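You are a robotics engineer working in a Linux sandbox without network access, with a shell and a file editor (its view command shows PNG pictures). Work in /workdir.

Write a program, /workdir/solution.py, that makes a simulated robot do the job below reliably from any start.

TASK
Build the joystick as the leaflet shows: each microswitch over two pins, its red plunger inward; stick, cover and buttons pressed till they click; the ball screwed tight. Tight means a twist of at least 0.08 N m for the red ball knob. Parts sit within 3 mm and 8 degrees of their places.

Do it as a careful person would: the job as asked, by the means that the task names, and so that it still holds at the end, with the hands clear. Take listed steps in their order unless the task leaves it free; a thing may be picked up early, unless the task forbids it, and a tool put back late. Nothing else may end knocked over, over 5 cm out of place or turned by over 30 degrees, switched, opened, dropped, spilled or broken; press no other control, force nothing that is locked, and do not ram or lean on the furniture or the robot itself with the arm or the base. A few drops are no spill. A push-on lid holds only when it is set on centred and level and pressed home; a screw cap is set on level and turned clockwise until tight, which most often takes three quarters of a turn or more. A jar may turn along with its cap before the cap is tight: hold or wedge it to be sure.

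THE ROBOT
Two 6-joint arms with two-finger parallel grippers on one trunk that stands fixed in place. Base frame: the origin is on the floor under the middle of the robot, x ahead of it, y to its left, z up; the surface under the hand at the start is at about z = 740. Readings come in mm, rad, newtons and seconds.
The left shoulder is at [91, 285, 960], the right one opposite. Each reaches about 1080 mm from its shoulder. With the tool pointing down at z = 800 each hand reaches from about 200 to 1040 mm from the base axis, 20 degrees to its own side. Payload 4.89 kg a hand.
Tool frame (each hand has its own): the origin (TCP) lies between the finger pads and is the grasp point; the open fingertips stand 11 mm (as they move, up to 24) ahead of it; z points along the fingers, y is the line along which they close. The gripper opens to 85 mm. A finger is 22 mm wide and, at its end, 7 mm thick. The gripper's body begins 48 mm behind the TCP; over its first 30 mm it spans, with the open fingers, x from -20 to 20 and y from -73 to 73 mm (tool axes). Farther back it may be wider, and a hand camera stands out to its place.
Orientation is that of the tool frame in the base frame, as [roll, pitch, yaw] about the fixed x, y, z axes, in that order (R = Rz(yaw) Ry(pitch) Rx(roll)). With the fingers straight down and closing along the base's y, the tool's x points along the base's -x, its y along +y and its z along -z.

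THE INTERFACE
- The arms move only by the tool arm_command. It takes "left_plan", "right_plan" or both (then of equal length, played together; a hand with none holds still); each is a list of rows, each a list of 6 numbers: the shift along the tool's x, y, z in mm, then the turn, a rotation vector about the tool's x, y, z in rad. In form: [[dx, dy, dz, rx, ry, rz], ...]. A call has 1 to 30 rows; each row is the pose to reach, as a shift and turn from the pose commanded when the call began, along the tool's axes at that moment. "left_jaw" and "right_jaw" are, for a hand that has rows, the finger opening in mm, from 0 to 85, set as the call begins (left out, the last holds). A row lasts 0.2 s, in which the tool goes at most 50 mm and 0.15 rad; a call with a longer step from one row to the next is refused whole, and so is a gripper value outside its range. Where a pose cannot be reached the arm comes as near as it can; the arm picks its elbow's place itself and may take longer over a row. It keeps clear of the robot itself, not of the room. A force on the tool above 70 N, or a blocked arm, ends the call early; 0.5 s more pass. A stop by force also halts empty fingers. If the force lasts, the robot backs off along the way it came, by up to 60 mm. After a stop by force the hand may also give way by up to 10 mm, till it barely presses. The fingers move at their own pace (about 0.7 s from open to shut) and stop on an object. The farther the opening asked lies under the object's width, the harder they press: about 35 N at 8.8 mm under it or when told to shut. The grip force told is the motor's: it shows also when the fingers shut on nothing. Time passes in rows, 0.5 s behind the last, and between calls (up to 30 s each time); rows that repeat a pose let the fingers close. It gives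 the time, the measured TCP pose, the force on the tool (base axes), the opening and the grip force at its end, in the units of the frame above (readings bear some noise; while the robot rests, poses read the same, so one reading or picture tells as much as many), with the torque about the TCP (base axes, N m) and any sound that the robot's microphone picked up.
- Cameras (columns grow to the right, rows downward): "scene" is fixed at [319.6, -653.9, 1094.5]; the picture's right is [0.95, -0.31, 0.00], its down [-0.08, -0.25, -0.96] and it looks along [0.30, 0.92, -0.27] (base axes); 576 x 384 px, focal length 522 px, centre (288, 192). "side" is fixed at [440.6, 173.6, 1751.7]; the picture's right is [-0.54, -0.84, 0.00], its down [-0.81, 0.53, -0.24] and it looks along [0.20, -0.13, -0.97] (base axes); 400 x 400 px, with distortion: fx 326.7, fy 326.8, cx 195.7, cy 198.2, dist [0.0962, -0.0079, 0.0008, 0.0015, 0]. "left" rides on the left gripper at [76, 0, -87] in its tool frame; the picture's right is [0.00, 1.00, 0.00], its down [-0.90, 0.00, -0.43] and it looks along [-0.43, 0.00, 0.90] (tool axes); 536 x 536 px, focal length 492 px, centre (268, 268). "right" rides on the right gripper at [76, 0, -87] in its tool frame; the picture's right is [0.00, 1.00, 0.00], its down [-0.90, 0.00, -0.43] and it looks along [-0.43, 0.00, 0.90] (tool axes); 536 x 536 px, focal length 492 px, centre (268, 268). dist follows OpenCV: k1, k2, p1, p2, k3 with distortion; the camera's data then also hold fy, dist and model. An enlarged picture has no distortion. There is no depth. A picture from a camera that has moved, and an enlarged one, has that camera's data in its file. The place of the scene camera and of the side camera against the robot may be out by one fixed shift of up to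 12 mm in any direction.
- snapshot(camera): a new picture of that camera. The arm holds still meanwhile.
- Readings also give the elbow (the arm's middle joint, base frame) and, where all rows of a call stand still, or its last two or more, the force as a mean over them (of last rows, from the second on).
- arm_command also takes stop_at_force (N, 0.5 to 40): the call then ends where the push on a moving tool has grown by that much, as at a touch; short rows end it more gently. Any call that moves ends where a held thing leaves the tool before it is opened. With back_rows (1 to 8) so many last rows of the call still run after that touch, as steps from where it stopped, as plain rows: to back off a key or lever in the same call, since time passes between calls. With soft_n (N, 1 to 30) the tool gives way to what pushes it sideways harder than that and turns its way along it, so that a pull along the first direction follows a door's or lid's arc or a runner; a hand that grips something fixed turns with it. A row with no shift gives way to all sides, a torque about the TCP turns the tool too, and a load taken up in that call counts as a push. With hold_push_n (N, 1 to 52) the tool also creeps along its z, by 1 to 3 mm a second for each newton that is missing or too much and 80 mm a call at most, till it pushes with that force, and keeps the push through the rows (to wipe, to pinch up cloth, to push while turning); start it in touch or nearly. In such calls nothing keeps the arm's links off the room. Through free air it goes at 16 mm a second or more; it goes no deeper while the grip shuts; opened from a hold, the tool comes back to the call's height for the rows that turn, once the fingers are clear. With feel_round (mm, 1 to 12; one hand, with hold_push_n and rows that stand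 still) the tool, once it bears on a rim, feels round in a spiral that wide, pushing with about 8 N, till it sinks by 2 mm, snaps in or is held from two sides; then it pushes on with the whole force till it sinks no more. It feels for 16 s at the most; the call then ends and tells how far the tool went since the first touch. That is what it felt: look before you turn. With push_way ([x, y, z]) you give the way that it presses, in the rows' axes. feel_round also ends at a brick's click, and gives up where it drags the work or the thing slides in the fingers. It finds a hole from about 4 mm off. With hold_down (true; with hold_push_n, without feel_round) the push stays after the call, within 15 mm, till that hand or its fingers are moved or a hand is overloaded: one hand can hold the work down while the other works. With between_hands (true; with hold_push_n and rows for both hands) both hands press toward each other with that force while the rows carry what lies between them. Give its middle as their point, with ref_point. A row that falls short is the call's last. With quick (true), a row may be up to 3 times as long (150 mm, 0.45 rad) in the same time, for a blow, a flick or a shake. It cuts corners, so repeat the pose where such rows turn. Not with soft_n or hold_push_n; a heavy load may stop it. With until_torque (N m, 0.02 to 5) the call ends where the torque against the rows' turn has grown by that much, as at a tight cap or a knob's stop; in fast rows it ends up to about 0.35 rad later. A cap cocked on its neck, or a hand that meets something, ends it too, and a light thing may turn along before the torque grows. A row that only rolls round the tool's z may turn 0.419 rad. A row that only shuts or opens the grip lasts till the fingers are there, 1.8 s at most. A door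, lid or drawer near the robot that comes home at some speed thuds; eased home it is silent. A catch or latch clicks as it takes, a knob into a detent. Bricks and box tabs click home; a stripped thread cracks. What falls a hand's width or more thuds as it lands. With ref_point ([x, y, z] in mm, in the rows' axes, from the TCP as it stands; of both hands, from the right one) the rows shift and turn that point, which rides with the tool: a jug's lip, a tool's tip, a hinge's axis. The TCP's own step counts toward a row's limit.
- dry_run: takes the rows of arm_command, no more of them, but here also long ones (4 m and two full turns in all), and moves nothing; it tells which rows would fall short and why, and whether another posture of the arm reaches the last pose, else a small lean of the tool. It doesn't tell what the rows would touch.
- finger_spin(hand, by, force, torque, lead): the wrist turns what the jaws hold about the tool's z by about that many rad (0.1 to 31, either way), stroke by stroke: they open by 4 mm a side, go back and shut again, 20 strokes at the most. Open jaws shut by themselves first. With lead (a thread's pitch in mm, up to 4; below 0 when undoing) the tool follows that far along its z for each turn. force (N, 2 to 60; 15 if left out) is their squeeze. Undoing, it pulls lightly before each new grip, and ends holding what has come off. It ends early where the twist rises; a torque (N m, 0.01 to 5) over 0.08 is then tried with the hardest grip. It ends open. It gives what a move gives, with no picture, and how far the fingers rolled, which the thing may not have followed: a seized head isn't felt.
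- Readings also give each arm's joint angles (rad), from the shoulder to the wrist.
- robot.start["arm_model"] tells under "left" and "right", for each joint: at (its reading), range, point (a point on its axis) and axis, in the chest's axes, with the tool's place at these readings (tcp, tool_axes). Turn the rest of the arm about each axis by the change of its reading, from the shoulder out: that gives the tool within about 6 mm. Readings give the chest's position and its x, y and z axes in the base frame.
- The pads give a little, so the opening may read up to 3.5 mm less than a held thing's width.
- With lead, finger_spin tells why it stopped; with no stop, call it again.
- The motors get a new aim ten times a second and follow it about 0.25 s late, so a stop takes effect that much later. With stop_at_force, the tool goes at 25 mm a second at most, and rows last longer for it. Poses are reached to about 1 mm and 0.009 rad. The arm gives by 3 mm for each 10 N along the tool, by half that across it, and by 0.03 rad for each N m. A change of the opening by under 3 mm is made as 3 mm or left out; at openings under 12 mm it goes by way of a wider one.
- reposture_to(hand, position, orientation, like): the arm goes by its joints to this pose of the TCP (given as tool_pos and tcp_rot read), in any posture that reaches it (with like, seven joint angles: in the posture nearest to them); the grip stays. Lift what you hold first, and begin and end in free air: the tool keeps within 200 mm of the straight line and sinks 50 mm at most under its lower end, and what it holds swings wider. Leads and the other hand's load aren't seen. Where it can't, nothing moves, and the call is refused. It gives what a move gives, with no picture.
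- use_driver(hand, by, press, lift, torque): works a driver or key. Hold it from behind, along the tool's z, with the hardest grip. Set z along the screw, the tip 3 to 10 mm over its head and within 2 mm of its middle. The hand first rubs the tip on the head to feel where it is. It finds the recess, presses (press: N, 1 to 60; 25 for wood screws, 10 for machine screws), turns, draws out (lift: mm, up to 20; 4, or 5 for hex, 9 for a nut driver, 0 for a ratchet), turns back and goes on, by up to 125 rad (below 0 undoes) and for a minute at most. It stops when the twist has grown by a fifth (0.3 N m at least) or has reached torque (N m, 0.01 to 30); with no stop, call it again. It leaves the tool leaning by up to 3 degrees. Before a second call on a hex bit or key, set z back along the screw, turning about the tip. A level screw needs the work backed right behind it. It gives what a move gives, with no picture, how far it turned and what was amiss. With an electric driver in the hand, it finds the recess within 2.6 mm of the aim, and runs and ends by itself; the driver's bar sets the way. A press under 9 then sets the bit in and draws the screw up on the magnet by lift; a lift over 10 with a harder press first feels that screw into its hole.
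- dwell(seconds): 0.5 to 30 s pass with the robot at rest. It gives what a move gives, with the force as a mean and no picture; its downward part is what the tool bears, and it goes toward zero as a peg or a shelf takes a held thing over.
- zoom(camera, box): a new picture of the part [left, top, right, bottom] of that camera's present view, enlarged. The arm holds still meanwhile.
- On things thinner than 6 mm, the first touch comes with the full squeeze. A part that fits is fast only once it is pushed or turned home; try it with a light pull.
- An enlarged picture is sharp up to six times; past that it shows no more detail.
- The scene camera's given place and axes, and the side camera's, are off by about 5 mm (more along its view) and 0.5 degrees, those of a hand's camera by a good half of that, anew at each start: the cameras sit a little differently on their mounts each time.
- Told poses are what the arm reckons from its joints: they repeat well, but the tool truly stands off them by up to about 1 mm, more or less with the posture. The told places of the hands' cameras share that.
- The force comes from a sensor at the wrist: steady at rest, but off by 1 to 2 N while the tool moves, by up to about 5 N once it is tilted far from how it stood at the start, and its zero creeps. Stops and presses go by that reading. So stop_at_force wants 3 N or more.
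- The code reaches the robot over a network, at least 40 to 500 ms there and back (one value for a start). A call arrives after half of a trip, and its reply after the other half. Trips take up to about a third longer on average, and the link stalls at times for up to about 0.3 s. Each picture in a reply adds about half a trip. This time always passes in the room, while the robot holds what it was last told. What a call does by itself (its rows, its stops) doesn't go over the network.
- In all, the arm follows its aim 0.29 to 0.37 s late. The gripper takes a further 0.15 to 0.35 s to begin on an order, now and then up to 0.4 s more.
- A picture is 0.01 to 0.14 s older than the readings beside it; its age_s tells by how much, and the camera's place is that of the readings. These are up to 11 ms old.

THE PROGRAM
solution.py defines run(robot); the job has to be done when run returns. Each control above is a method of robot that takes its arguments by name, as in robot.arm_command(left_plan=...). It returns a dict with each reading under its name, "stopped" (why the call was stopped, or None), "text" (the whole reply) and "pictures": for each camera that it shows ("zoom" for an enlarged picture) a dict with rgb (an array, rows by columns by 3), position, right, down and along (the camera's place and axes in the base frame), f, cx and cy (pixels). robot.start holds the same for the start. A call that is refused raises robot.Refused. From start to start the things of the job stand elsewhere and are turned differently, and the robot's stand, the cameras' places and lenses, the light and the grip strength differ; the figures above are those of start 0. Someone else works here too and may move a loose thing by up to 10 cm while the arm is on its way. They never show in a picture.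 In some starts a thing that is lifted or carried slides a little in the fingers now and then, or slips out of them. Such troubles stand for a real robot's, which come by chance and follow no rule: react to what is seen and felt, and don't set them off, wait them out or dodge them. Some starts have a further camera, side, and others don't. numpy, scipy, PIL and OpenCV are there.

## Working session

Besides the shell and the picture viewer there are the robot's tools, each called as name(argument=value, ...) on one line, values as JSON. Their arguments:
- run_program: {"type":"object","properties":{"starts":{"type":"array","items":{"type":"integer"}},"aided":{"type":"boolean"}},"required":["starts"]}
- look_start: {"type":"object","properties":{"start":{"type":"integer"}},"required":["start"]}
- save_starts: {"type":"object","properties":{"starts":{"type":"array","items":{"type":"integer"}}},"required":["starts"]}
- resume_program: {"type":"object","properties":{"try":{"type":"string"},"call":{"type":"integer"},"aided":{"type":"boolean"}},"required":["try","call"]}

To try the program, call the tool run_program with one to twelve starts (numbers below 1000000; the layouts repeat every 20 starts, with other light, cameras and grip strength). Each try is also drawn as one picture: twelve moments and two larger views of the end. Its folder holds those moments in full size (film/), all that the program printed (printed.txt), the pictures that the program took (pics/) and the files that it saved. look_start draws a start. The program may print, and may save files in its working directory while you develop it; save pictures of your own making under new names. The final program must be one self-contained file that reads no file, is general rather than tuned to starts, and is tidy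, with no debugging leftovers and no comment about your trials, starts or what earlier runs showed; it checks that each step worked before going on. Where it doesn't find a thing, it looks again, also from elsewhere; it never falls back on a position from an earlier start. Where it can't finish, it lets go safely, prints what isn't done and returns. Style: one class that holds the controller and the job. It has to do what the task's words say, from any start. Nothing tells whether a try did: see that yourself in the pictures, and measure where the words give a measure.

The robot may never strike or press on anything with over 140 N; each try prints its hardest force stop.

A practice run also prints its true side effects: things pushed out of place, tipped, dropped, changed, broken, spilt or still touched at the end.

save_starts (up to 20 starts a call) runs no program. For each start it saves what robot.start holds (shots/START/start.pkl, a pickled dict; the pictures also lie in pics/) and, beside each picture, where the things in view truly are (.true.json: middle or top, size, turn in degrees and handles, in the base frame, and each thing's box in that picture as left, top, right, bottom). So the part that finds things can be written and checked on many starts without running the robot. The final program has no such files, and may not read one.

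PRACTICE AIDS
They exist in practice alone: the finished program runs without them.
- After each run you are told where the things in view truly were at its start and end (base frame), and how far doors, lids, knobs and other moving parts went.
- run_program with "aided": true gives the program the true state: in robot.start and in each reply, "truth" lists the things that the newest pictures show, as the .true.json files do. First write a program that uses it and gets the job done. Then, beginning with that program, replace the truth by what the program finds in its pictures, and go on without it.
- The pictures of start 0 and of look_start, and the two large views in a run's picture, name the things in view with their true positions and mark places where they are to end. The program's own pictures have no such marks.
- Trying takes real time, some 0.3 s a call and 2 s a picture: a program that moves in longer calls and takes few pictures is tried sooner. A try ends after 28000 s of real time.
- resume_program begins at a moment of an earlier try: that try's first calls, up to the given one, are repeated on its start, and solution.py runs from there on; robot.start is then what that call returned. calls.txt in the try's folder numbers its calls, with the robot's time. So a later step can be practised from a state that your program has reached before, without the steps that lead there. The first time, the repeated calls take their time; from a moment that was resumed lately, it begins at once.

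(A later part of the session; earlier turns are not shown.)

```bash
cd /workdir; cat src/c_vision.py
```

```text
# ---------------------------------------------------------------- pictures

def make_view(picture, tool, mount, gap, wood):
    """A hand camera's picture with its place, and with a mask of what the fingers hide."""
    view = SimpleNamespace(rgb=picture["rgb"].astype(np.float32), tool=tool, camera=tool @ mount,
                           f=picture["f"], centre=np.array([picture["cx"], picture["cy"]]) - 0.5,
                           gap=gap, wood=wood, slopes={}, colours=None)
    view.brightness = np.sqrt(cv2.GaussianBlur(view.rgb.mean(2), (0, 0), 4) + 10)
    fingers = hand_boxes(gap)[:6] + [[-1.5, -0.7, 0], [1.5, 0.7, 1.5]]
    view.hidden = silhouette(PICTURE, [project(view, carry(tool, box_corners(box)))
                                       for box in fingers])
    return view


def project(view, points):
    local = (points - view.camera[:3, 3]) @ view.camera[:3, :3]
    return local[..., :2] / np.maximum(local[..., 2:], 1) * view.f + view.centre


def sample(image, pixels, outside=0.0):
    return cv2.remap(image, pixels.astype(np.float32), None, cv2.INTER_LINEAR,
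                     borderMode=cv2.BORDER_CONSTANT, borderValue=outside)


def log_colour(rgb):
    """Brightness, red over green and green over blue, as logarithms."""
    red, green, blue = cv2.split(np.log(cv2.GaussianBlur(rgb.astype(np.float32), (0, 0), 0.7) + 8))
    return green, red - green, green - blue


def wood_colour(rgb):
    """The table top's colour, which serves as the camera's white balance."""
    light, red, yellow = log_colour(rgb)
    wood = (red > 0.03) & (red < 0.55) & (yellow > 0.18) & (yellow < 0.7) & (light > 3.8)
    return np.array([np.median(channel[wood]) for channel in (light, red, yellow)])


def colour_maps(view):
    """For each colour that the shapes name, how well every pixel fits it (0 to 1)."""
    def ramp(values, start, end):
        return np.clip((values - start) / (end - start), 0, 1)

    if view.colours is None:
        light, red, yellow = (c - np.float32(w) for c, w in zip(log_colour(view.rgb), view.wood))
        cool = -(0.16 * red + 0.25 * yellow) / 0.088
        wood = ramp(cool, 0.65, 0.4) * ramp(red, 0.2, 0.1) * ramp(yellow, 0.25, 0.13)
        weight, window = wood * (view.hidden == 0), (2 * round(0.092 * view.f) + 1,) * 2
        total, count = (cv2.blur(cv2.blur(image, window), window)
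                        for image in (light * weight, weight))
        light = light - total / (count + 0.02)
        blue = ramp(cool, 1.45, 1.8) * ramp(light, -0.9, -0.6)
        grey = ramp(cool, 0.4, 0.7) * ramp(red, 0.06, -0.03) * (1 - blue)
        dark, pure = grey * ramp(light, 0.08, -0.12), ramp(red, 0.25, 0.45)
        streaks = cv2.morphologyEx(light, cv2.MORPH_GRADIENT, np.ones((5, 5)))
        view.colours = {
            "table": np.maximum(wood, blue),
            "dark": dark,
            "black": np.maximum(dark, ramp(light, -0.45, -0.7) * (1 - pure)),
            "light": grey * ramp(light, -0.15, 0.05),
            "white": 0.35 + 0.65 * grey * ramp(light, -0.3, -0.05),
            "red": pure,
            "reddish": np.maximum(pure, ramp(red - 0.64 * yellow, 0.08, 0.2)),
            "warm": ramp(cool, 0.6, 0.2) * ramp(light, -0.8, -0.5),
            "steel": ramp(streaks, 0.1, 0.25),
            "yellow": ramp(yellow, 0.1, 0.22) * ramp(red, 0.25, 0.15) * ramp(light, -0.4, -0.1)}
        for image in view.colours.values():
            image[view.hidden > 0] = 0.4
    return view.colours


def search_colours(view, model, centre, reach, floor=TABLE):
    """The best places for a model near centre, by its colours: a list of (score, pose)."""
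    probes = [np.linalg.norm(points, axis=1).max() for _, _, points in model.colours]
    border = int(max(probes) / model.grid) + 2
    half = int(reach / model.grid) + border
    ticks = np.arange(-half, half + 1) * model.grid
    x, y = np.meshgrid(centre[0] + ticks, centre[1] + ticks)
    layers = [np.max([sample(colour_maps(view)[colour],
                             project(view, np.stack([x, y, np.full_like(x, floor + z)], -1)), 0.4)
                      for z in heights], axis=0) for colour, heights, _ in model.colours]

    size = 2 * int(probes[0] / model.grid) + 3
    likely = cv2.dilate(layers[0], np.ones((size, size), np.uint8)) > 0.6
    likely[:border] = likely[-border:] = likely[:, :border] = likely[:, -border:] = False
    count = max(1, int(model.period * model.radius / model.grid / 2))
    scores, yaws, cells = np.zeros(x.size), np.zeros(x.size), np.flatnonzero(likely)
    for yaw in np.arange(count) * model.period / count:
        cell, score = cells, 1.0
        for layer, (_, _, points) in zip(layers, model.colours):
            shifts = np.round(turned(points, yaw) / model.grid).astype(int) @ [1, len(ticks)]
            match = sum(layer.ravel()[cell + shift] for shift in shifts) / len(points)
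            cell, score = cell[match > 0.45], (score * match)[match > 0.45]
        better = score > scores[cell]
        scores[cell[better]], yaws[cell[better]] = score[better], yaw

    found = []
    while scores.any() and len(found) < 8:
        best = scores.argmax()
        at = x.flat[best], y.flat[best]
        found.append((scores[best] ** (1 / len(layers)), frame(*at, floor, yaws[best])))
        scores[np.hypot(x - at[0], y - at[1]).ravel() <= 0.9 * model.radius] = 0
    return found


def outline(model, eye):
    """A model's edge samples for a camera at eye, with the contours of its round bodies."""
    edges = model.edges
    facing = ((eye[:2] - edges[:, :2]) * edges[:, [4, 3]] * [1, -1]).sum(1)
    shown = (edges[:, 7] * facing >= 0) | (eye[2] < edges[:, 2])
    shown &= (edges[:, 7] != BELOW) | (eye[2] < 0.6 * np.linalg.norm(eye))
    rows = [edges[shown, :7]]
    for x, y, radius, bottom, top, contrast in model.drums:
        distance = np.hypot(eye[0] - x, eye[1] - y)
        if distance > max(2 * radius, 0.15 * abs(eye[2] - top)):
            levels = np.linspace(bottom, top, int((top - bottom) / 2.5) + 1)
            for side in (-1, 1):
                turn = np.arctan2(eye[1] - y, eye[0] - x) + side * np.arccos(radius / distance)
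                flank = x + radius * np.cos(turn), y + radius * np.sin(turn)
                rows.append([[*flank, z, 0, 0, side, contrast] for z in levels])
    if model.ball:
        height, radius = model.ball
        sight = eye - [0, 0, height]
        ratio = radius / np.linalg.norm(sight)
        axes = Rotation.align_vectors([sight], [[0, 0, 1]])[0]
        ring = rim(radius * np.sqrt(1 - ratio ** 2), radius * ratio, REDDER, count=64)
        rows.append(np.c_[axes.apply(ring[:, :3]) + [0, 0, height], axes.apply(ring[:, 3:6]),
                          ring[:, 6]])
    return np.vstack(rows)


def shadowed(points, eye, planes):
    """Which points a convex solid, given by its planes, hides from the eye."""
    start = points @ planes[:, :3].T + planes[:, 3] + 0.25
    change = (eye - points) @ planes[:, :3].T
    crossing = -start / np.where(np.abs(change) < 1e-9, 1e-9, change)
    enter = np.where(change <= -1e-9, crossing, 0).max(1, initial=0)
    leave = np.where(change > -1e-9, crossing, 1).min(1, initial=1)
    return enter < leave


def visible_edges(view, parts, others=(), held=False, plain=False):
    """Points, directions and contrasts of what a view shows of parts, each a (model, pose)."""
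    eye = view.camera[:3, 3]
    rows = []
    for model, pose in parts:
        local = outline(model, carry(inverse(pose), eye))
        rows.append(np.c_[carry(pose, local[:, :3]), local[:, 3:6] @ pose[:3, :3].T, local[:, 6]])
    rows = np.vstack(rows)
    pixels = project(view, rows[:, :3])
    shown = (np.abs(pixels - PICTURE / 2) < PICTURE / 2 - 4).all(1)
    free = sample(view.hidden, pixels[None])[0] == 0
    if held:
        in_tool = carry(inverse(view.tool), rows[:, :3])
        free |= np.abs(in_tool[:, 1]) < view.gap / 2 - 0.7
    rows = rows[shown & free]
    for model, pose in [*parts, *others]:
        for solid in model.solids:
            rows = rows[~shadowed(rows[:, :3], eye, solid.planes @ inverse(pose))]
    return rows[:, :3], rows[:, 3:6], CONTRASTS[rows[:, 6].astype(int)] * (not (held or plain))


def outward(view, points, directions):
    """The pixels of edge points and the normals there that point out of the part."""
    pixels = project(view, points)
    tangent = project(view, points + 0.1 * directions) - pixels
    tangent /= np.linalg.norm(tangent, axis=-1, keepdims=True) + 1e-9
    return pixels, tangent[..., ::-1] * [-1, 1]


def edge_strength(view, blur, pixels, normals, contrasts):
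    """The height of the colour step across pixels, in the sense that contrasts asks for."""
    if blur not in view.slopes:
        smooth = cv2.GaussianBlur(view.rgb, (0, 0), blur)
        view.slopes[blur] = [cv2.Sobel(smooth, -1, *order, scale=np.hypot(blur, 0.8) / 3.2)
                             for order in ((1, 0), (0, 1))]
    normals = normals.astype(np.float32)
    step = sum(sample(slope, pixels) * normals[..., [axis]]
               for axis, slope in enumerate(view.slopes[blur]))
    return np.where(contrasts.any(-1), np.maximum(0, -(step * contrasts).sum(-1)),
                    np.sqrt((step ** 2).mean(-1)))


def edge_match(view, motions, points, directions, contrasts, blur):
    """For each motion of some edges, how plainly the view shows them there (0 to 1)."""
    few = slice(None, None, len(points) // 150 + 1)
    pixels, normals = outward(view, carry(motions, points[few]),
                              directions[few] @ motions[:, :3, :3].transpose(0, 2, 1))
    strength = edge_strength(view, blur, pixels, normals, contrasts[few])
    strength /= sample(view.brightness, pixels, 10.0)
    return (strength / (strength + 2)).mean(1)


def edge_offsets(view, pixels, normals, contrasts, reach):
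    """How far along its normal each expected edge is truly seen; NaN where it is not."""
    ticks = np.arange(-round(2 * reach) - 1, round(2 * reach) + 2) / 2
    line = pixels[:, None] + ticks[:, None] * normals[:, None]
    strength = np.mean([edge_strength(view, 0.8, line + shift * normals[:, None, ::-1] * [1, -1],
                                      normals[:, None], contrasts[:, None])
                        for shift in (-1.2, 0, 1.2)], axis=0)
    strength /= sample(view.brightness, pixels[:, None], 10.0)
    before, middle, after = strength[:, :-2], strength[:, 1:-1], strength[:, 2:]
    peaks = (middle >= before) & (middle > after) & (middle > 0.55)
    rank = peaks * middle / (middle + 2) * np.exp(-(ticks[1:-1] / reach) ** 2)
    best = np.arange(len(pixels)), rank.argmax(1)
    bend = np.minimum(before[best] - 2 * middle[best] + after[best], -1e-6)
    offsets = ticks[1:-1][best[1]] + np.clip((before[best] - after[best]) / bend, -1, 1) / 4
    return np.where(peaks[best], offsets, np.nan)


def fit_edges(view, parts, pivot, spread, others=(), held=False, plain=False):
    """Moves parts as one body onto their edges in the view.

    spread holds the likely error of each shift and turn about the frame pivot. Returns the
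    motion, and the share of the expected edges that the view then bears out.
    """
    def motion(steps):
        return pivot @ from_steps(steps) @ inverse(pivot)

    def edges_at(steps):
        moved = [(model, motion(steps) @ pose) for model, pose in parts]
        return visible_edges(view, moved, others, held, plain)

    spread = np.asarray(spread, float) + 1e-6
    steps = np.zeros(6)
    points, directions, contrasts = edges_at(steps)
    if len(points) < 20:
        return np.eye(4), 0.0
    scale = view.f / np.linalg.norm(points.mean(0) - view.camera[:3, 3])
    lever = np.linalg.norm(points - pivot[:3, 3], axis=1).mean()
    doubt = scale * max(spread[:3].max(), lever * spread[3:].max())

    # Random trials, drawn ever closer round the best ones, bring the edges within reach.
    random = np.random.default_rng(0)
    trials = np.r_[[steps], random.normal(size=(1200, 6)) * spread]
    for width in (0.3, 0.15, 0.07, 0.04):
        blur = float(np.clip(round(width * doubt / 2), 1, 5))
        score = edge_match(view, motion(trials), points, directions, contrasts, blur)
        score -= 0.002 * ((trials / spread) ** 2).sum(1)
        best = trials[np.argsort(-score)[:12]]
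        trials = np.r_[best, np.repeat(best, 30, 0) + random.normal(size=(360, 6)) * spread * width]
    steps = best[0]

    tolerance = max(1.0, 0.2 * scale)
    for reach in tolerance * np.array([3.5, 3, 2.5, 2, 2, 1.5, 1.5]):
        points, directions, contrasts = edges_at(steps)
        if len(points) < 20:
            return np.eye(4), 0.0
        pixels, normals = outward(view, points, directions)
        offsets = edge_offsets(view, pixels, normals, contrasts, reach)
        back = carry(inverse(motion(steps)), points)
        slopes = np.array([((project(view, carry(motion(steps + 1e-2 * d), back)) - pixels)
                            * normals).sum(1) * 1e2 for d in np.diag(spread)]).T
        weight = np.nan_to_num(1 / (1 + (3 * offsets / reach) ** 2)) * 7 / np.sqrt(len(points))
        weight /= 0.3 * tolerance
        change = np.linalg.lstsq(np.r_[slopes * weight[:, None], np.eye(6)],
                                 np.r_[np.nan_to_num(offsets) * weight, -steps / spread],
                                 rcond=None)[0]
        steps = steps + change * spread
    return motion(steps), float(np.mean(np.abs(offsets) < tolerance))


def fit_standing(view, kind, pose, shift=2.0, turn=0.06, others=()):
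    """The pose of an upright part that is expected near pose, and the edges' support for it."""
    model = SHAPES[kind]
    spread = [shift, shift, 0.5, 0, 0, turn if model.period else 0]
    motion, support = fit_edges(view, [(model, pose)], pose, spread, others)
    return motion @ pose, support


def best_fit(fits):
    return max(fits, key=lambda fit: fit[1])


def spot_things(view, kinds, centre, reach):
    """Upright things of these kinds that the view shows near centre."""
    things = []
    for kind in kinds:
        for score, pose in search_colours(view, SHAPES[kind], centre, reach):
            if score > 0.62:
                support, turn = 0.7, 0.4 if kind == "stick" else 0.08
                if kind != "pack":
                    # Only its edges tell which way round the cover stands.
                    poses = [pose @ frame(yaw=yaw) for yaw in HALVES[:1 + (kind == "cover")]]
                    pose, support = best_fit(fit_standing(view, kind, p, 2.0, turn) for p in poses)
                things.append(SimpleNamespace(kind=kind, pose=pose, quality=score * support))
    return things


def covers(thing, other):
    """Whether the middle of other lies on the ground that thing takes up."""
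    middle = carry(inverse(thing.pose), other.pose[:3, 3])
    return (np.abs(middle[:2]) < SHAPES[thing.kind].extent + 5).all()


def best_things(sightings, counts, least):
    """The surest sightings that do not overlap, at most counts[kind] of each kind."""
    things = []
    for new in sorted(sightings, key=lambda thing: -thing.quality):
        room = sum(thing.kind == new.kind for thing in things) < counts[new.kind]
        if room and new.quality > least and not any(covers(a, new) or covers(new, a) for a in things):
            things.append(new)
    return things


# ---------------------------------------------------------------- parts that lie anyhow

def covered(view, parts):
    """A mask of what these parts, each a (model, pose), take up in the view."""
    mask = silhouette(PICTURE, [project(view, carry(pose, solid.corners))
                                for model, pose in parts for solid in model.solids])
    return cv2.dilate(mask, np.ones((3, 3))) > 0


def evidence(view, kind, known):
    """For each pixel, how far it speaks for (above 0) or against a stray part of this kind."""
    tint, colours = SHAPES[kind].tint, colour_maps(view)
    weight, usual = np.ones_like(colours["table"]), colours["table"].copy()
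    for model, pose in known:
        mask = covered(view, [(model, pose)])
        weight[mask] = 0 if model.tint == tint else 0.25 if kind in SHINY else 1
        usual[mask] = colours[model.tint][mask]
    match = np.maximum(1 - usual, colours["steel"]) + SHINY[kind] if kind in SHINY else colours[tint]
    return (match - 0.5) * weight * (view.hidden == 0)


def silhouette(size, clouds):
    """A mask of the convex hulls of these clouds of pixels."""
    mask = np.zeros((size, size), np.uint8)
    for pixels in clouds:
        hull = cv2.convexHull((16 * pixels.clip(-2e4, 2e4)).astype(np.int32))
        cv2.fillConvexPoly(mask, hull, 1, shift=4)
    return mask


def colour_score(view, layer, model, poses):
    """For each pose, how much of the evidence in layer the model's silhouette takes in."""
    scale = len(layer) / PICTURE
    clouds = [(project(view, carry(poses, s.corners)) + 0.5) * scale - 0.5 for s in model.solids]
    masks = (silhouette(len(layer), pixels) for pixels in zip(*clouds))
    gain = np.array([cv2.mean(layer, mask)[0] * cv2.countNonZero(mask) for mask in masks])
    distance = np.linalg.norm((poses @ model.middle)[:, :3, 3] - view.camera[:3, 3], axis=1)
    return gain / (0.5 * model.area * (scale * view.f / distance) ** 2)


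def detail_score(view, model, poses, blur, known):
    """For poses close to the first one, how well the view shows the model's edges and marks."""
    points, directions, contrasts = visible_edges(view, [(model, poses[0])], known, plain=True)
    score = np.zeros(len(poses))
    if len(points):
        shown = edge_match(view, poses @ inverse(poses[0]), points, directions, contrasts, blur)
        score += (shown - 0.15) * len(points) / len(outline(model, np.array([50, 0, 200])))
    for colour, marks in model.marks:
        score += 0.1 * sample(colour_maps(view)[colour], project(view, carry(poses, marks))).sum(1)
    return score


def spot_strays(view, kind, known, places):
    """The likeliest of a grid of places to hold a stray part of this kind: (score, place)."""
    model, spacing = SHAPES[kind], places[0, 1, 0] - places[0, 0, 0]
    size = np.sqrt(model.area) / spacing
    places = places + [0, 0, min(model.height / 2, model.radius)]
    pixels = project(view, places)
    blob = cv2.GaussianBlur(sample(evidence(view, kind, known), pixels), (0, 0), 0.3 * size)
    usual = sample(np.maximum(colour_maps(view)["table"], covered(view, known)), pixels, 0.4)
    # Round a part its colour ends, and there is mostly the table or something known.
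    ring = circle(1.6 * max(model.radius, model.height / 2) / spacing + 0.3 * size).astype(int)
    alike = np.sort([np.roll(blob, shift, (0, 1)) for shift in ring], 0)[-3:].mean(0)
    usual = np.mean([np.roll(usual, shift, (0, 1)) for shift in ring], 0)
    score = blob - alike.clip(-0.15) - (0.6 - usual).clip(0) - 0.07
    peaks = (score > 0.05) & (blob == cv2.dilate(blob, np.ones((round(size),) * 2)))
    return list(zip(score[peaks], places[peaks]))


def fit_stray(views, kind, place, known, thorough):
    """The pose of a part that lies anyhow near a place, from several views.

    A crowd of random poses is improved and thinned out, by their colours and details.
    """
    model, middle = SHAPES[kind], SHAPES[kind].middle
    random = np.random.default_rng(0)
    layers = [cv2.resize(evidence(view, kind, known), None, fx=0.25, fy=0.25,
                         interpolation=cv2.INTER_AREA) for view in views]
    known = [(other, pose) for other, pose in known
             if apart(pose, frame(*place)) < other.radius + model.radius + 50]
    flat = kind in ("plate", "cover")
    turn = min(0.35, 9 / max(model.radius, model.height / 2))

    def score(poses, blur):
        skin = carry(poses, model.skin[::len(model.skin) // 60 + 1])
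        total = -0.04 * np.maximum(overlap(skin, [] if flat else known) - 1, 0)
        total -= 0.02 * np.maximum(hovering(skin, known) - 4, 0)
        for view, layer in zip(views, layers):
            total += colour_score(view, layer, model, poses) / len(views) / (1 + thorough)
            if blur:
                total += detail_score(view, model, poses, blur, known) / len(views)
        return total

    def improve(pose, widths, details):
        for width in widths:
            steps = random.normal(size=(24, 6)) * width * [5, 5, 5, turn, turn, turn]
            steps *= (random.random((24, 6)) < 0.6) * (np.arange(24) > 0)[:, None]
            trials = pose @ middle @ from_steps(steps) @ inverse(middle)
            scores = score(trials, details * float(np.clip(round(8 * width), 1, 5)))
            pose = trials[scores.argmax()]
        return scores.max(), pose

    def thin_out(poses, widths, keep, details=True):
        results = sorted((improve(pose, widths, details) for pose in poses), key=lambda r: -r[0])
        return np.array([pose for _, pose in results[:keep]])

    def scatter(spots, keep):
        angles = random.uniform(-1, 1, (len(spots), 3)) * ([0.3, 0.3, np.pi] if flat else np.pi)
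        turns = Rotation.from_euler("xyz", angles).as_rotvec()
        poses = from_steps(np.c_[spots, turns]) @ inverse(middle)
        return poses[np.argsort(-score(poses, 0))[:keep]]

    spots = [*place[:2], TABLE] + random.uniform([-40, -40, 3], [40, 40, 85], (100, 200, 3))
    weight = sum(sample(cv2.blur(layer, (7, 7)), project(view, spots) / 4)
                 for view, layer in zip(views, layers))
    spots = spots.reshape(-1, 3)[np.argsort(-weight.ravel())]
    if thorough:
        poses = thin_out(scatter(spots[:3000].repeat(5, 0), 300), (1, 0.7, 0.5), 100)
        poses = thin_out(poses, (0.7, 0.5, 0.4, 0.3), 30)
    else:
        poses = thin_out(scatter(spots[:800].repeat(4, 0), 40), (1, 0.8, 0.6, 0.5, 0.4), 10, False)
        poses = thin_out(poses, (0.5, 0.3, 0.3, 0.2), 6, False)
    spots = (poses @ middle)[:3, :3, 3].repeat(600, 0)
    poses = thin_out([*poses, *scatter(spots, 24)], (0.6, 0.4, 0.3, 0.3), 8)
    poses = thin_out(poses, (0.4, 0.3, 0.2, 0.2), 2)
    # Turned over, a part may cast much the same silhouettes.
    flips = from_steps(np.c_[np.zeros((4, 3)), np.pi * np.eye(4, 3)])[2 * flat:]
    poses = np.vstack(poses[:, None] @ middle @ flips @ inverse(middle))
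    poses = thin_out(poses, (0.5, 0.3, 0.2, 0.2, 0.15, 0.1), 3)
    return thin_out(poses, (0.2, 0.15, 0.1, 0.1, 0.07, 0.05, 0.04), 1)[0]


def identify(views, kind, place, known, seats):
    """How a part lies near a place, upright, in one of seats or anyhow, and the views' support."""
    def judged(pose):
        parts, spread = [(SHAPES[kind], pose)], [0.5, 0.5, 0.5, 0.02, 0.02, 0.02]
        if hovering(carry(pose, SHAPES[kind].skin)[None], known)[0] > 6:
            return pose, 0.0
        return pose, np.mean([fit_edges(view, parts, pose, spread, known, plain=True)[1]
                              for view in views])

    fit = judged(fit_stray(views, kind, place, known, False))
    if fit[1] < 0.7:
        guesses = [fit_standing(view, kind, seat, 1.5, 0.02, known)[0]
                   for view in views for seat in seats if apart(seat, frame(*place)) < 60]
        guesses += [thing.pose for view in views for thing in spot_things(view, [kind], place, 45)]
        fit = best_fit([fit, *(guess for guess in map(judged, guesses) if guess[1] > 0.7)])
    if fit[1] < 0.7:
        fit = best_fit([fit, judged(fit_stray(views, kind, place, known, True))])
    return fit
```

```bash
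cd /workdir; cat src/d_job.py; sed -n 1,300p src/e_class.py
```

```text
# ---------------------------------------------------------------- the job's figures

def part(width, tip, seats, lead_in, x=0.0, y=0.0, turns=ROUND, clicks=False):
    """How a kind of part is held and built in.

    The fingers close over width round the point (x, y), their tips at the height tip, turned
    by one of turns. seats are its places on the base. It may first touch lead_in above its seat.
    """
    grips = [frame(x, y, tip + fingertip(width), turn) @ FINGERS_DOWN for turn in turns]
    return SimpleNamespace(width=width, tip=tip, grips=grips, seats=seats, lead_in=lead_in,
                           clicks=clicks)


def clasps(width, z, turns=ROUND / 2, x=0.0, y=0.0, roll=0.0):
    """Lines along which the fingers may close on a part: the width, and a frame whose y it is."""
    return [(width, frame(x, y, z, turn, roll=roll)) for turn in turns]


def rest(tilt, rank, slack, turns=ROUND):
    """A way for a part to lie, tilted by so many degrees; the lower its rank, the better.

    The part settles that way if it is let go up to slack degrees off it.
    """
    ups = np.array([frame(yaw=turn, pitch=np.radians(tilt))[:3, 2] for turn in turns])
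    return ups, rank, np.radians(slack)


KIT = {
    "switch": part(18.4, 1.8, [frame(yaw=yaw) @ frame(-6, -21, DECK) for yaw in QUARTERS], 8,
                   x=6.0, y=1.2, turns=HALVES),
    "stick": part(10.0, 40.0, [frame(z=13.5)], 7.5, clicks=True),
    "plate": part(40.0, 2.0, [frame(z=31.3)], 11.7, turns=HALVES),
    "cover": part(44.0, 38.5, [frame(z=11.5)], 10, turns=QUARTERS, clicks=True),
    "button": part(27.6, 20.0, [frame(*at, 29.5) for at in FIRE], 18, clicks=True),
    "washer": part(18.0, 3.5, [frame(z=59.5)], 20),
    "ball": part(34.0, 8.5, [frame(z=79)], 10.5),
}
CLASPS = {
    "switch": (clasps(16, 5.2, [0], -8) + clasps(16, 3.2, [0], -8) + clasps(18.4, 5.2, [0], 6, 1.2)
               + clasps(35, 5.2, [np.pi / 2], -3.5) + clasps(10.3, 5.2, [0], -7, roll=np.pi / 2)
               + clasps(10.3, 5.2, [0], 7, roll=np.pi / 2)),
    "stick": clasps(10, 34) + clasps(10, 50) + clasps(20, 14, QUARTERS[:2]),
    "plate": clasps(40, 4, [0], -32) + clasps(40, 4, [0]) + clasps(40, 4, [0], 32),
    "cover": clasps(44, 42),
    "button": clasps(22.8, 7) + clasps(27.6, 21.5) + clasps(29, 14.5, [0], roll=np.pi / 2),
    "washer": clasps(18, 7) + clasps(38, 1),
    "ball": clasps(34, 18.5) + clasps(34, 18.5, ROUND, roll=0.6),
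}
RESTS = {
    "switch": [rest(0, 0, 35), rest(90, 1, 18, [np.pi / 2]), rest(90, 1, 10, [np.pi]),
               rest(180, 2, 35)],
    "stick": [rest(0, 0, 4), rest(97, 1, 30)],
    "plate": [rest(0, 0, 25)],
    "cover": [rest(0, 0, 20)],
    "button": [rest(0, 0, 20), rest(81, 1, 25), rest(180, 2, 15)],
    "washer": [rest(0, 0, 78), rest(180, 2, 25)],
    "ball": [rest(0, 0, 15), rest(65, 1, 15), rest(90, 1.3, 20), rest(140, 2, 40)],
}
HOPELESS = 200
BYSTANDERS = Counter(["base", "holder", "pack"])
# Where the left camera surveys the table (x, y, distance); the right one mirrors it.
SURVEY = [(620, 200, 520), (470, 130, 400), (740, 130, 400), (480, 330, 400), (740, 330, 400)]
TRAVEL = TABLE + 130
TIGHT = 0.2
PUSH = 70.0
PARKED = (450, 480, 1000)
WRIST = (0, 0, -260)


def mid_yaw(hand, pose):
    """The tool's heading at this place when the wrist is in the middle of its range."""
    wrist = carry(pose, WRIST)
    ahead, inward = wrist[0] - 60, 420 - SIDE[hand] * wrist[1]
    offset = np.arcsin(min(1.0, 133.5 / np.hypot(ahead, inward)))
    return -SIDE[hand] * (np.arctan2(inward, ahead) - offset)


def wrist_turn(hand, pose):
    return wrap(heading(pose) - mid_yaw(hand, pose))


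def wrist_cost(hand, pose):
    turn = abs(wrist_turn(hand, pose))
    return turn ** 2 + 100 * (turn > 2.9)


def reach_cost(hand, pose):
    """How awkward a pose is for a hand: by its wrist, its reach and where its camera stands."""
    x, y, _ = carry(pose, WRIST)
    stretch = np.hypot(x - 60, y - 420 * SIDE[hand])
    return (wrist_cost(hand, pose) + 0.3 * heading(pose) ** 2 + max(0, stretch - 780) / 10
            + max(0, 300 - stretch) / 10 + max(0, -SIDE[hand] * y) / 20)


def path(hand, start, goal, step):
    """Poses on the straight way to goal, turning the way round that the wrist allows."""
    turn = (wrist_turn(hand, goal) + mid_yaw(hand, goal)
            - wrist_turn(hand, start) - mid_yaw(hand, start))
    shift = goal[:3, 3] - start[:3, 3]
    tilt = to_steps(inverse(start) @ frame(yaw=-turn) @ goal) * [0, 0, 0, 1, 1, 1]
    count = int(max(np.linalg.norm(shift) / step, (abs(turn) + np.linalg.norm(tilt)) / 0.14)) + 1
    poses = []
    for share in np.arange(1, count + 1) / count:
        pose = frame(yaw=turn * share) @ start @ from_steps(tilt * share)
        pose[:3, 3] = start[:3, 3] + shift * share
        poses.append(pose)
    return poses


def at_height(pose, z):
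    return raised(pose, z - pose[2, 3])


def like_seats(kind, seat):
    """The turns of a seat that are all the same for this kind of part."""
    period = SHAPES[kind].period or np.pi / 12
    return [seat @ frame(yaw=yaw) for yaw in np.arange(0, 2 * np.pi - 1e-6, period)]


def stands(thing):
    """Whether a loose part stands upright on the table."""
    middle = SHAPES[thing.kind].middle
    return (lean(thing.pose) < (0.8 if thing.kind == "ball" else 0.1)
            and abs((thing.pose @ middle - middle)[2, 3] - TABLE) < 3)


def depth_in_hand(kind, hold, gap):
    """How far the hand has to draw back until its fingers are clear of a part."""
    return fingertip(gap) - carry(hold, SHAPES[kind].skin)[:, 2].min()


def plan_release(kind, holds, gap):
    """How best to set down a part, for each of its poses in the hand.

    Returns the costs, the tool's pitches and the TCP's heights over the table.
    """
    pitches = np.radians(np.arange(-30, 73, 2))
    ups = np.c_[np.sin(pitches), 0 * pitches, -np.cos(pitches)]
    part_low = (carry(holds, SHAPES[kind].hull) @ ups.T).min(1)
    hand_low = (box_corners(*hand_boxes(gap)) @ ups.T).min(0) - 2
    drop = np.maximum(0, part_low - hand_low)
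    costs = []
    for directions, rank, slack in RESTS[kind]:
        fall = np.arccos((ups @ holds[:, :3, :3] @ directions.T).max(2).clip(-1, 1)) / slack
        costs.append(30 * rank + 4 * fall ** 2 + HOPELESS * ((fall > 1) | (drop > 20 * slack)))
    cost = np.min(costs, axis=0) + 0.5 * drop + pitches ** 2
    best = np.arange(len(holds)), cost.argmin(1)
    return cost[best], pitches[best[1]], -np.minimum(part_low, hand_low)[best]


def rank_grips(thing, others):
    """Grips on a part that lies anyhow, as (cost, width, grip); the best for righting it first."""
    ways = np.array([frame(pitch=pitch) @ frame(aside, 0, depth, flip) for flip in HALVES
                     for pitch in np.radians(np.arange(0, 360, 5))
                     for aside in (-7, 0, 7) for depth in (2.5, 5, 9)])
    shallow = np.tile([0.2 * abs(aside) + 0.3 * (9 - depth)
                       for aside in (-7, 0, 7) for depth in (2.5, 5, 9)], len(ways) // 9)
    ranked = []
    for width, clasp in CLASPS[thing.kind]:
        grips = clasp @ ways @ frame(z=-fingertip(width))
        tools = thing.pose @ grips
        tilt = np.arccos(np.clip(-tools[:, 2, 2], -1, 1))
        fit = np.flatnonzero((tilt < 0.8) & (np.abs(tools[:, 2, 1]) < 0.7))
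        shut, opened = (box_corners(*hand_boxes(width + more)) + [0, 0, 1.5] for more in (1, 6))
        fit = fit[overlap(carry(tools[fit], np.r_[shut, opened]), others) == 0]
        fit = fit[overlap(carry(tools[fit], opened), [(SHAPES[thing.kind], thing.pose)]) == 0]
        if len(fit):
            cost = plan_release(thing.kind, inverse(grips[fit]), width)[0] + shallow[fit]
            cost += 3 * tilt[fit] ** 2 + 10 * tools[fit, 2, 1] ** 2
            ranked += [(c, width, grip) for c, grip in zip(cost, grips[fit]) if c < HOPELESS]
    return sorted(ranked, key=lambda option: option[0])


class JoystickBuilder:
    """Drives both arms and builds the joystick. A step that goes wrong raises RuntimeError."""

    def __init__(self, robot):
        self.robot = robot
        self.reading = dict(robot.start)
        self.aim = {hand: self.tool(hand) for hand in SIDE}
        self.mount, self.wood = {}, {}
        for hand in SIDE:
            picture = robot.start["pictures"][hand]
            camera = np.eye(4)
            camera[:3] = np.array([picture[k] for k in ("right", "down", "along", "position")]).T
            self.mount[hand] = inverse(self.tool(hand)) @ from_steps(to_steps(camera))
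        self.hand = "right"
        self.base = None
        self.loose = []
        self.built = []
        self.held = None
        self.ground = None
        self.far_end = None
        self.upset_at = None
        self.searched = []
        self.fastened = False

    # ------------------------------------------------------------ moving

    def call(self, control, **arguments):
        reply = getattr(self.robot, control)(**arguments)
        self.reading.update(reply)
        self.fastened |= any(f"heard: {sound}" in reply["text"] for sound in ("snap", "click"))
        return reply

    def tool(self, hand=None):
        hand = hand or self.hand
        return frame(*self.reading[hand + "_tool_pos"], *self.reading[hand + "_tcp_rot"][::-1])

    def gap(self):
        return self.reading[self.hand + "_finger_gap"]

    def force(self, hand=None):
        return np.array(self.reading[(hand or self.hand) + "_wrist_force"])

    def follow(self, paths, jaw=None, **options):
        """Leads each hand in paths through its poses. Returns whether they got to the end."""
        count = max(len(poses) for poses in paths.values())
        for first in range(0, count, 30):
            rows = range(first, min(count, first + 30))
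            for hand, poses in paths.items():
                poses = [poses[min(row, len(poses) - 1)] for row in rows]
                options[hand + "_plan"] = [to_steps(inverse(self.aim[hand]) @ pose).tolist()
                                           for pose in poses]
                if jaw is not None:
                    options[hand + "_jaw"] = float(np.clip(jaw, 0, 85))
                self.aim[hand] = poses[-1]
            stopped = self.call("arm_command", **options)["stopped"]
            for hand in paths:
                error = np.linalg.norm((self.tool(hand) - self.aim[hand])[:3, 3])
                if stopped or error > 2.5 + 0.6 * np.linalg.norm(self.force(hand)):
                    self.aim[hand] = self.tool(hand)
            if stopped:
                return False
        return True

    def move(self, goal, step=40.0, rest=0, **options):
        poses = path(self.hand, self.aim[self.hand], goal, step)
        return self.follow({self.hand: poses + [goal] * rest}, **options)

    def set_jaw(self, opening):
        self.follow({self.hand: [self.aim[self.hand]]}, jaw=opening)

    def rise(self, z=TRAVEL, **options):
        if self.aim[self.hand][2, 3] < z - 1:
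            self.move(at_height(self.aim[self.hand], z), **options)

    def travel(self, goal, **options):
        """Moves through free air: up to the goal's height first, if that is higher."""
        self.rise(min(goal[2, 3], TRAVEL))
        if not self.move(goal, rest=2, **options):
            raise self.upset("the arm was stopped on its way")

    def use(self, hand):
        """Makes this the working hand, and parks the other one."""
        self.rise()
        self.hand = other = "left" if hand == "right" else "right"
        parked = frame(*(np.array(PARKED) * [1, SIDE[other], 1])) @ FINGERS_DOWN
        if apart(self.aim[other], parked) > 20:
            self.travel(parked)
        self.hand = hand

    def line_up(self, goal, tolerance):
        """Moves level until the readings show the tool right over goal."""
        aim = self.aim[self.hand]
        offset = to_steps(inverse(aim) @ at_height(goal, aim[2, 3]))
        if np.linalg.norm(offset[:3]) > 1.5 or np.linalg.norm(offset[3:]) > 0.004:
            self.move(at_height(goal, aim[2, 3]), 20, rest=1)
        for _ in range(3):
            error = (goal - self.tool())[:3, 3] * [1, 1, 0]
            if np.linalg.norm(error) < tolerance:
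                break
            self.move(frame(*error * 0.8) @ self.aim[self.hand], rest=1)

    def lower(self, z, step=2.0, force=6.0):
        """Goes straight down to the height z, or until it touches. Returns what is left."""
        start = self.aim[self.hand]
        if not self.move(at_height(start, z), step, stop_at_force=force):
            self.aim[self.hand] = at_height(start, self.tool()[2, 3])
        return self.tool()[2, 3] - z

    # ------------------------------------------------------------ looking

    def look(self, around=None, size=0.0):
        """A view from the working hand; enlarged to size mm round a point, if one is given."""
        hand = self.hand
        if around is None:
            picture = self.call("snapshot", camera=hand)["pictures"][hand]
            self.wood.setdefault(hand, wood_colour(picture["rgb"]))
        else:
            whole = self.robot.start["pictures"][hand]
            point = carry(inverse(self.tool() @ self.mount[hand]), around)
            half = np.clip(whole["f"] * size / 2 / point[2], 45, PICTURE / 2)
            middle = np.clip(point[:2] / point[2] * whole["f"] + PICTURE / 2, half, PICTURE - half)
            box = [int(round(v)) for v in (*(middle - half), *(middle + half))]
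            picture = self.call("zoom", camera=hand, box=box)["pictures"]["zoom"]
        return make_view(picture, self.tool(), self.mount[hand], self.gap(), self.wood[hand])

    def assembly(self, base=None):
        base = self.base if base is None else base
        return [(SHAPES[kind], base @ seat) for kind, seat in [("base", np.eye(4)), *self.built]]

    def known(self, but=None):
        """All that stands on the table, each as a (model, pose)."""
        return self.assembly() + [(SHAPES[t.kind], t.pose) for t in self.loose if t is not but]

    def obstacles(self, but=None):
        return np.vstack([carry(pose, model.skin) for model, pose in self.known(but)])

    def free_seats(self, kind):
        taken = [seat for built, seat in self.built if built == kind]
        return [seat for seat in KIT[kind].seats if all(apart(seat, used) > 5 for used in taken)]

    def missing(self, things):
        """The parts that are neither built in nor among these things."""
        wanted = Counter({kind: len(self.free_seats(kind)) for kind in KIT})
        return wanted - Counter(thing.kind for thing in things)

    def spot_base(self, view, centre, reach):
        """Sightings of the base with all that is built onto it."""
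        top, seat = next((step for step in self.built if step[0] == "cover"), ("base", np.eye(4)))
        found = search_colours(view, SHAPES[top], centre, reach, TABLE + seat[2, 3])
        guesses = [pose @ inverse(seat) for score, pose in found if score > 0.62]
        sightings = []
        for guess in guesses + [self.base] * (self.base is not None):
            motion, support = fit_edges(view, self.assembly(guess), guess, [2, 2, 0.5, 0, 0, 0.08])
            if support > 0.45:
                pose = at_height(motion @ guess, TABLE)
                sightings.append(SimpleNamespace(kind="base", pose=pose, quality=1 + support))
        return sightings

    def unmoved(self, thing):
        """Whether a thing that looks upright is known to have stood just there."""
        return any(old.kind == thing.kind and apart(old.pose, thing.pose) < 6 and stands(old)
                   for old in self.loose)

    def survey(self, wary):
        """Finds the base and the upright things, from more places as long as some are missing.

        If wary, it leaves out parts that have moved, as they may only seem to be upright.
        Returns the views, and all sightings.
        """
        counts = self.missing([]) + BYSTANDERS
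        kinds = [kind for kind in counts if kind != "base"]
        self.rise()
        sightings, views = [], []
        for x, y, distance in SURVEY:
            paths = {}
            for hand in SIDE:
                pose = frame(pitch=0.26) @ FINGERS_DOWN
                eye = carry(pose @ self.mount[hand], [0, 0, distance])
                pose = frame(*([x, SIDE[hand] * y, TABLE] - eye)) @ pose
                paths[hand] = path(hand, self.aim[hand], pose, 40) + [pose] * 2
            self.follow(paths, jaw=85)
            for self.hand in SIDE:
                views.append(self.look())
                area = (x, SIDE[self.hand] * y), 0.6 * distance
                sightings += self.spot_base(views[-1], *area)
                sightings += spot_things(views[-1], kinds, *area)
                views[-1].slopes.clear()
            trusted = [thing for thing in sightings
                       if not wary or thing.kind in BYSTANDERS or self.unmoved(thing)]
            things = best_things(trusted, counts, 0.5)
            if not self.missing(things) and any(thing.kind == "base" for thing in things):
                break
        else:
            if self.base is not None:
                trusted.append(SimpleNamespace(kind="base", pose=self.base, quality=1.0))
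            things = best_things(trusted, counts, 0.35)
        bases = [thing.pose for thing in things if thing.kind == "base"]
        if not bases:
            raise RuntimeError("the base is not to be seen")
        self.base = bases[0]
        self.loose = [thing for thing in things if thing.kind != "base"]
        if self.ground is None:
            self.ground = cv2.convexHull(np.float32([thing.pose[:2, 3] for thing in things]))
            self.far_end = max(self.base[0, 3] + 180, self.ground[..., 0].max() + 30)
        return views, sightings

    def locate_base(self, view, spread=2.0, others=()):
        """Brings the place of the base up to date from a view. Returns whether it was seen."""
        motion, support = fit_edges(view, self.assembly(), self.base,
                                    [spread, spread, 0.4, 0, 0, spread / 70], others)
        if support > 0.5:
            self.base = motion @ self.base
        return support > 0.5

    def look_round(self, place, size, offset):
        """Enlarged views of a place from three sides."""
        over = frame(min(place[0], self.far_end - 20), place[1], TABLE + 150)
        for turn in (-1.5, 0.0, 1.5):
            yaw = mid_yaw(self.hand, over) + turn
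            self.travel(over @ frame(yaw=yaw) @ FINGERS_DOWN @ frame(offset), jaw=85)
            yield self.look(place, size)

    def calibrate(self, hand):
        """Finds how the camera sits on the hand, from views of the base at three headings."""
        self.use(hand)
        tools, seen = [], []
        for view in self.look_round(carry(self.base, [0, 0, DECK]), 200, -15):
            motion, _ = fit_edges(view, self.assembly(), self.base, [4, 4, 4, 0, 0, 0.02])
            pose = motion @ self.base
            motion, support = fit_edges(view, [(SHAPES["base"], pose)], pose,
                                        [1, 1, 2, 0.01, 0.01, 0.01])
            if support < 0.6:
                raise RuntimeError("the base is not where it was")
            tools.append(view.tool)
            seen.append(inverse(view.camera) @ motion @ pose)

        def solution(steps):
            base = self.base @ frame(steps[6], steps[7], 0, steps[8])
            return self.mount[hand] @ from_steps(steps[:6]), at_height(base, TABLE)

        def errors(steps):
            mount, base = solution(steps)
            misfits = [to_steps(inverse(base) @ tool @ mount @ pose) for tool, pose in zip(tools, seen)]
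            return np.r_[(np.array(misfits) / [.25, .25, .35, .003, .003, .0015]).ravel(),
                         steps[:6] / [3, 3, 7, .005, .005, .005]]

        fit = least_squares(errors, np.zeros(9))
        if np.abs(fit.fun).max() > 4:
            raise RuntimeError("the views of the base do not agree")
        self.mount[hand], self.base = solution(fit.x)

    def examine(self, kind, place):
        """Whether a part of this kind lies near a place, in whatever way; if so, notes how."""
        model = SHAPES[kind]
        self.use("left" if place[1] > 0 else "right")
        views = list(self.look_round(place, max(2 * model.radius, model.height) + 70, 40))
        seats = [self.base @ seat for seat in self.free_seats(kind)]
        pose, support = identify(views, kind, place, self.known(), seats)
        if support < 0.52:
            return False
        thing = SimpleNamespace(kind=kind, pose=pose)
        if stands(thing):
            thing.pose = frame(*(pose @ model.middle)[:2, 3], TABLE, heading(pose))
        elif self.fastened or not (KIT[kind].clicks or kind == "ball"):
            for seat in (same for free in self.free_seats(kind) for same in like_seats(kind, free)):
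                error = to_steps(inverse(self.base @ seat) @ pose)
                if np.linalg.norm(error[:3]) < 3 and np.linalg.norm(error[3:]) < 0.15:
                    self.built.append((kind, seat))
                    return True
        self.loose.append(thing)
        return True

    def doubt(self, place):
        """What speaks against a stray part at this place."""
        spot = SimpleNamespace(pose=frame(*place))
        way = 0 if self.upset_at is None else np.linalg.norm((place - self.upset_at)[:2])
        return (min(0.2, way / 1000) + 0.1 * (place[0] > self.far_end)
                + 0.2 * any(covers(thing, spot) for thing in self.loose)
                + 0.12 * sum(apart(spot.pose, old) < 28 for old in self.searched))

    def find_strays(self, views, sightings):
        """Examines the places where a survey showed a missing part, or just its colour."""
        x, y = np.meshgrid(np.arange(280, self.far_end + 90, 2.0), np.arange(-600, 600, 2.0))
        places = np.stack([x, y, np.full_like(x, TABLE)], -1)
        on_base = (np.abs(carry(inverse(self.base), places)[..., :2]) < [70, 60]).all(-1)
        places[on_base, 2] += DECK if self.free_seats("cover") else 47.5
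        for kind in self.missing(self.loose):
            spots = [] if self.upset_at is None else [(0.15, self.upset_at)]
            spots += [(0.5 * thing.quality, (thing.pose @ SHAPES[kind].middle)[:3, 3])
                      for thing in sightings
                      if thing.kind == kind and not any(covers(t, thing) for t in self.loose)]
            for view in views:
                spots += spot_strays(view, kind, self.known(), places)
            tried = []
            for _, place in sorted(spots, key=lambda spot: self.doubt(spot[1]) - spot[0]):
                fresh = all(apart(frame(*place), old) > 28 for old in tried)
                if fresh and len(tried) < 4 and self.missing(self.loose)[kind]:
                    tried.append(frame(*place))
```

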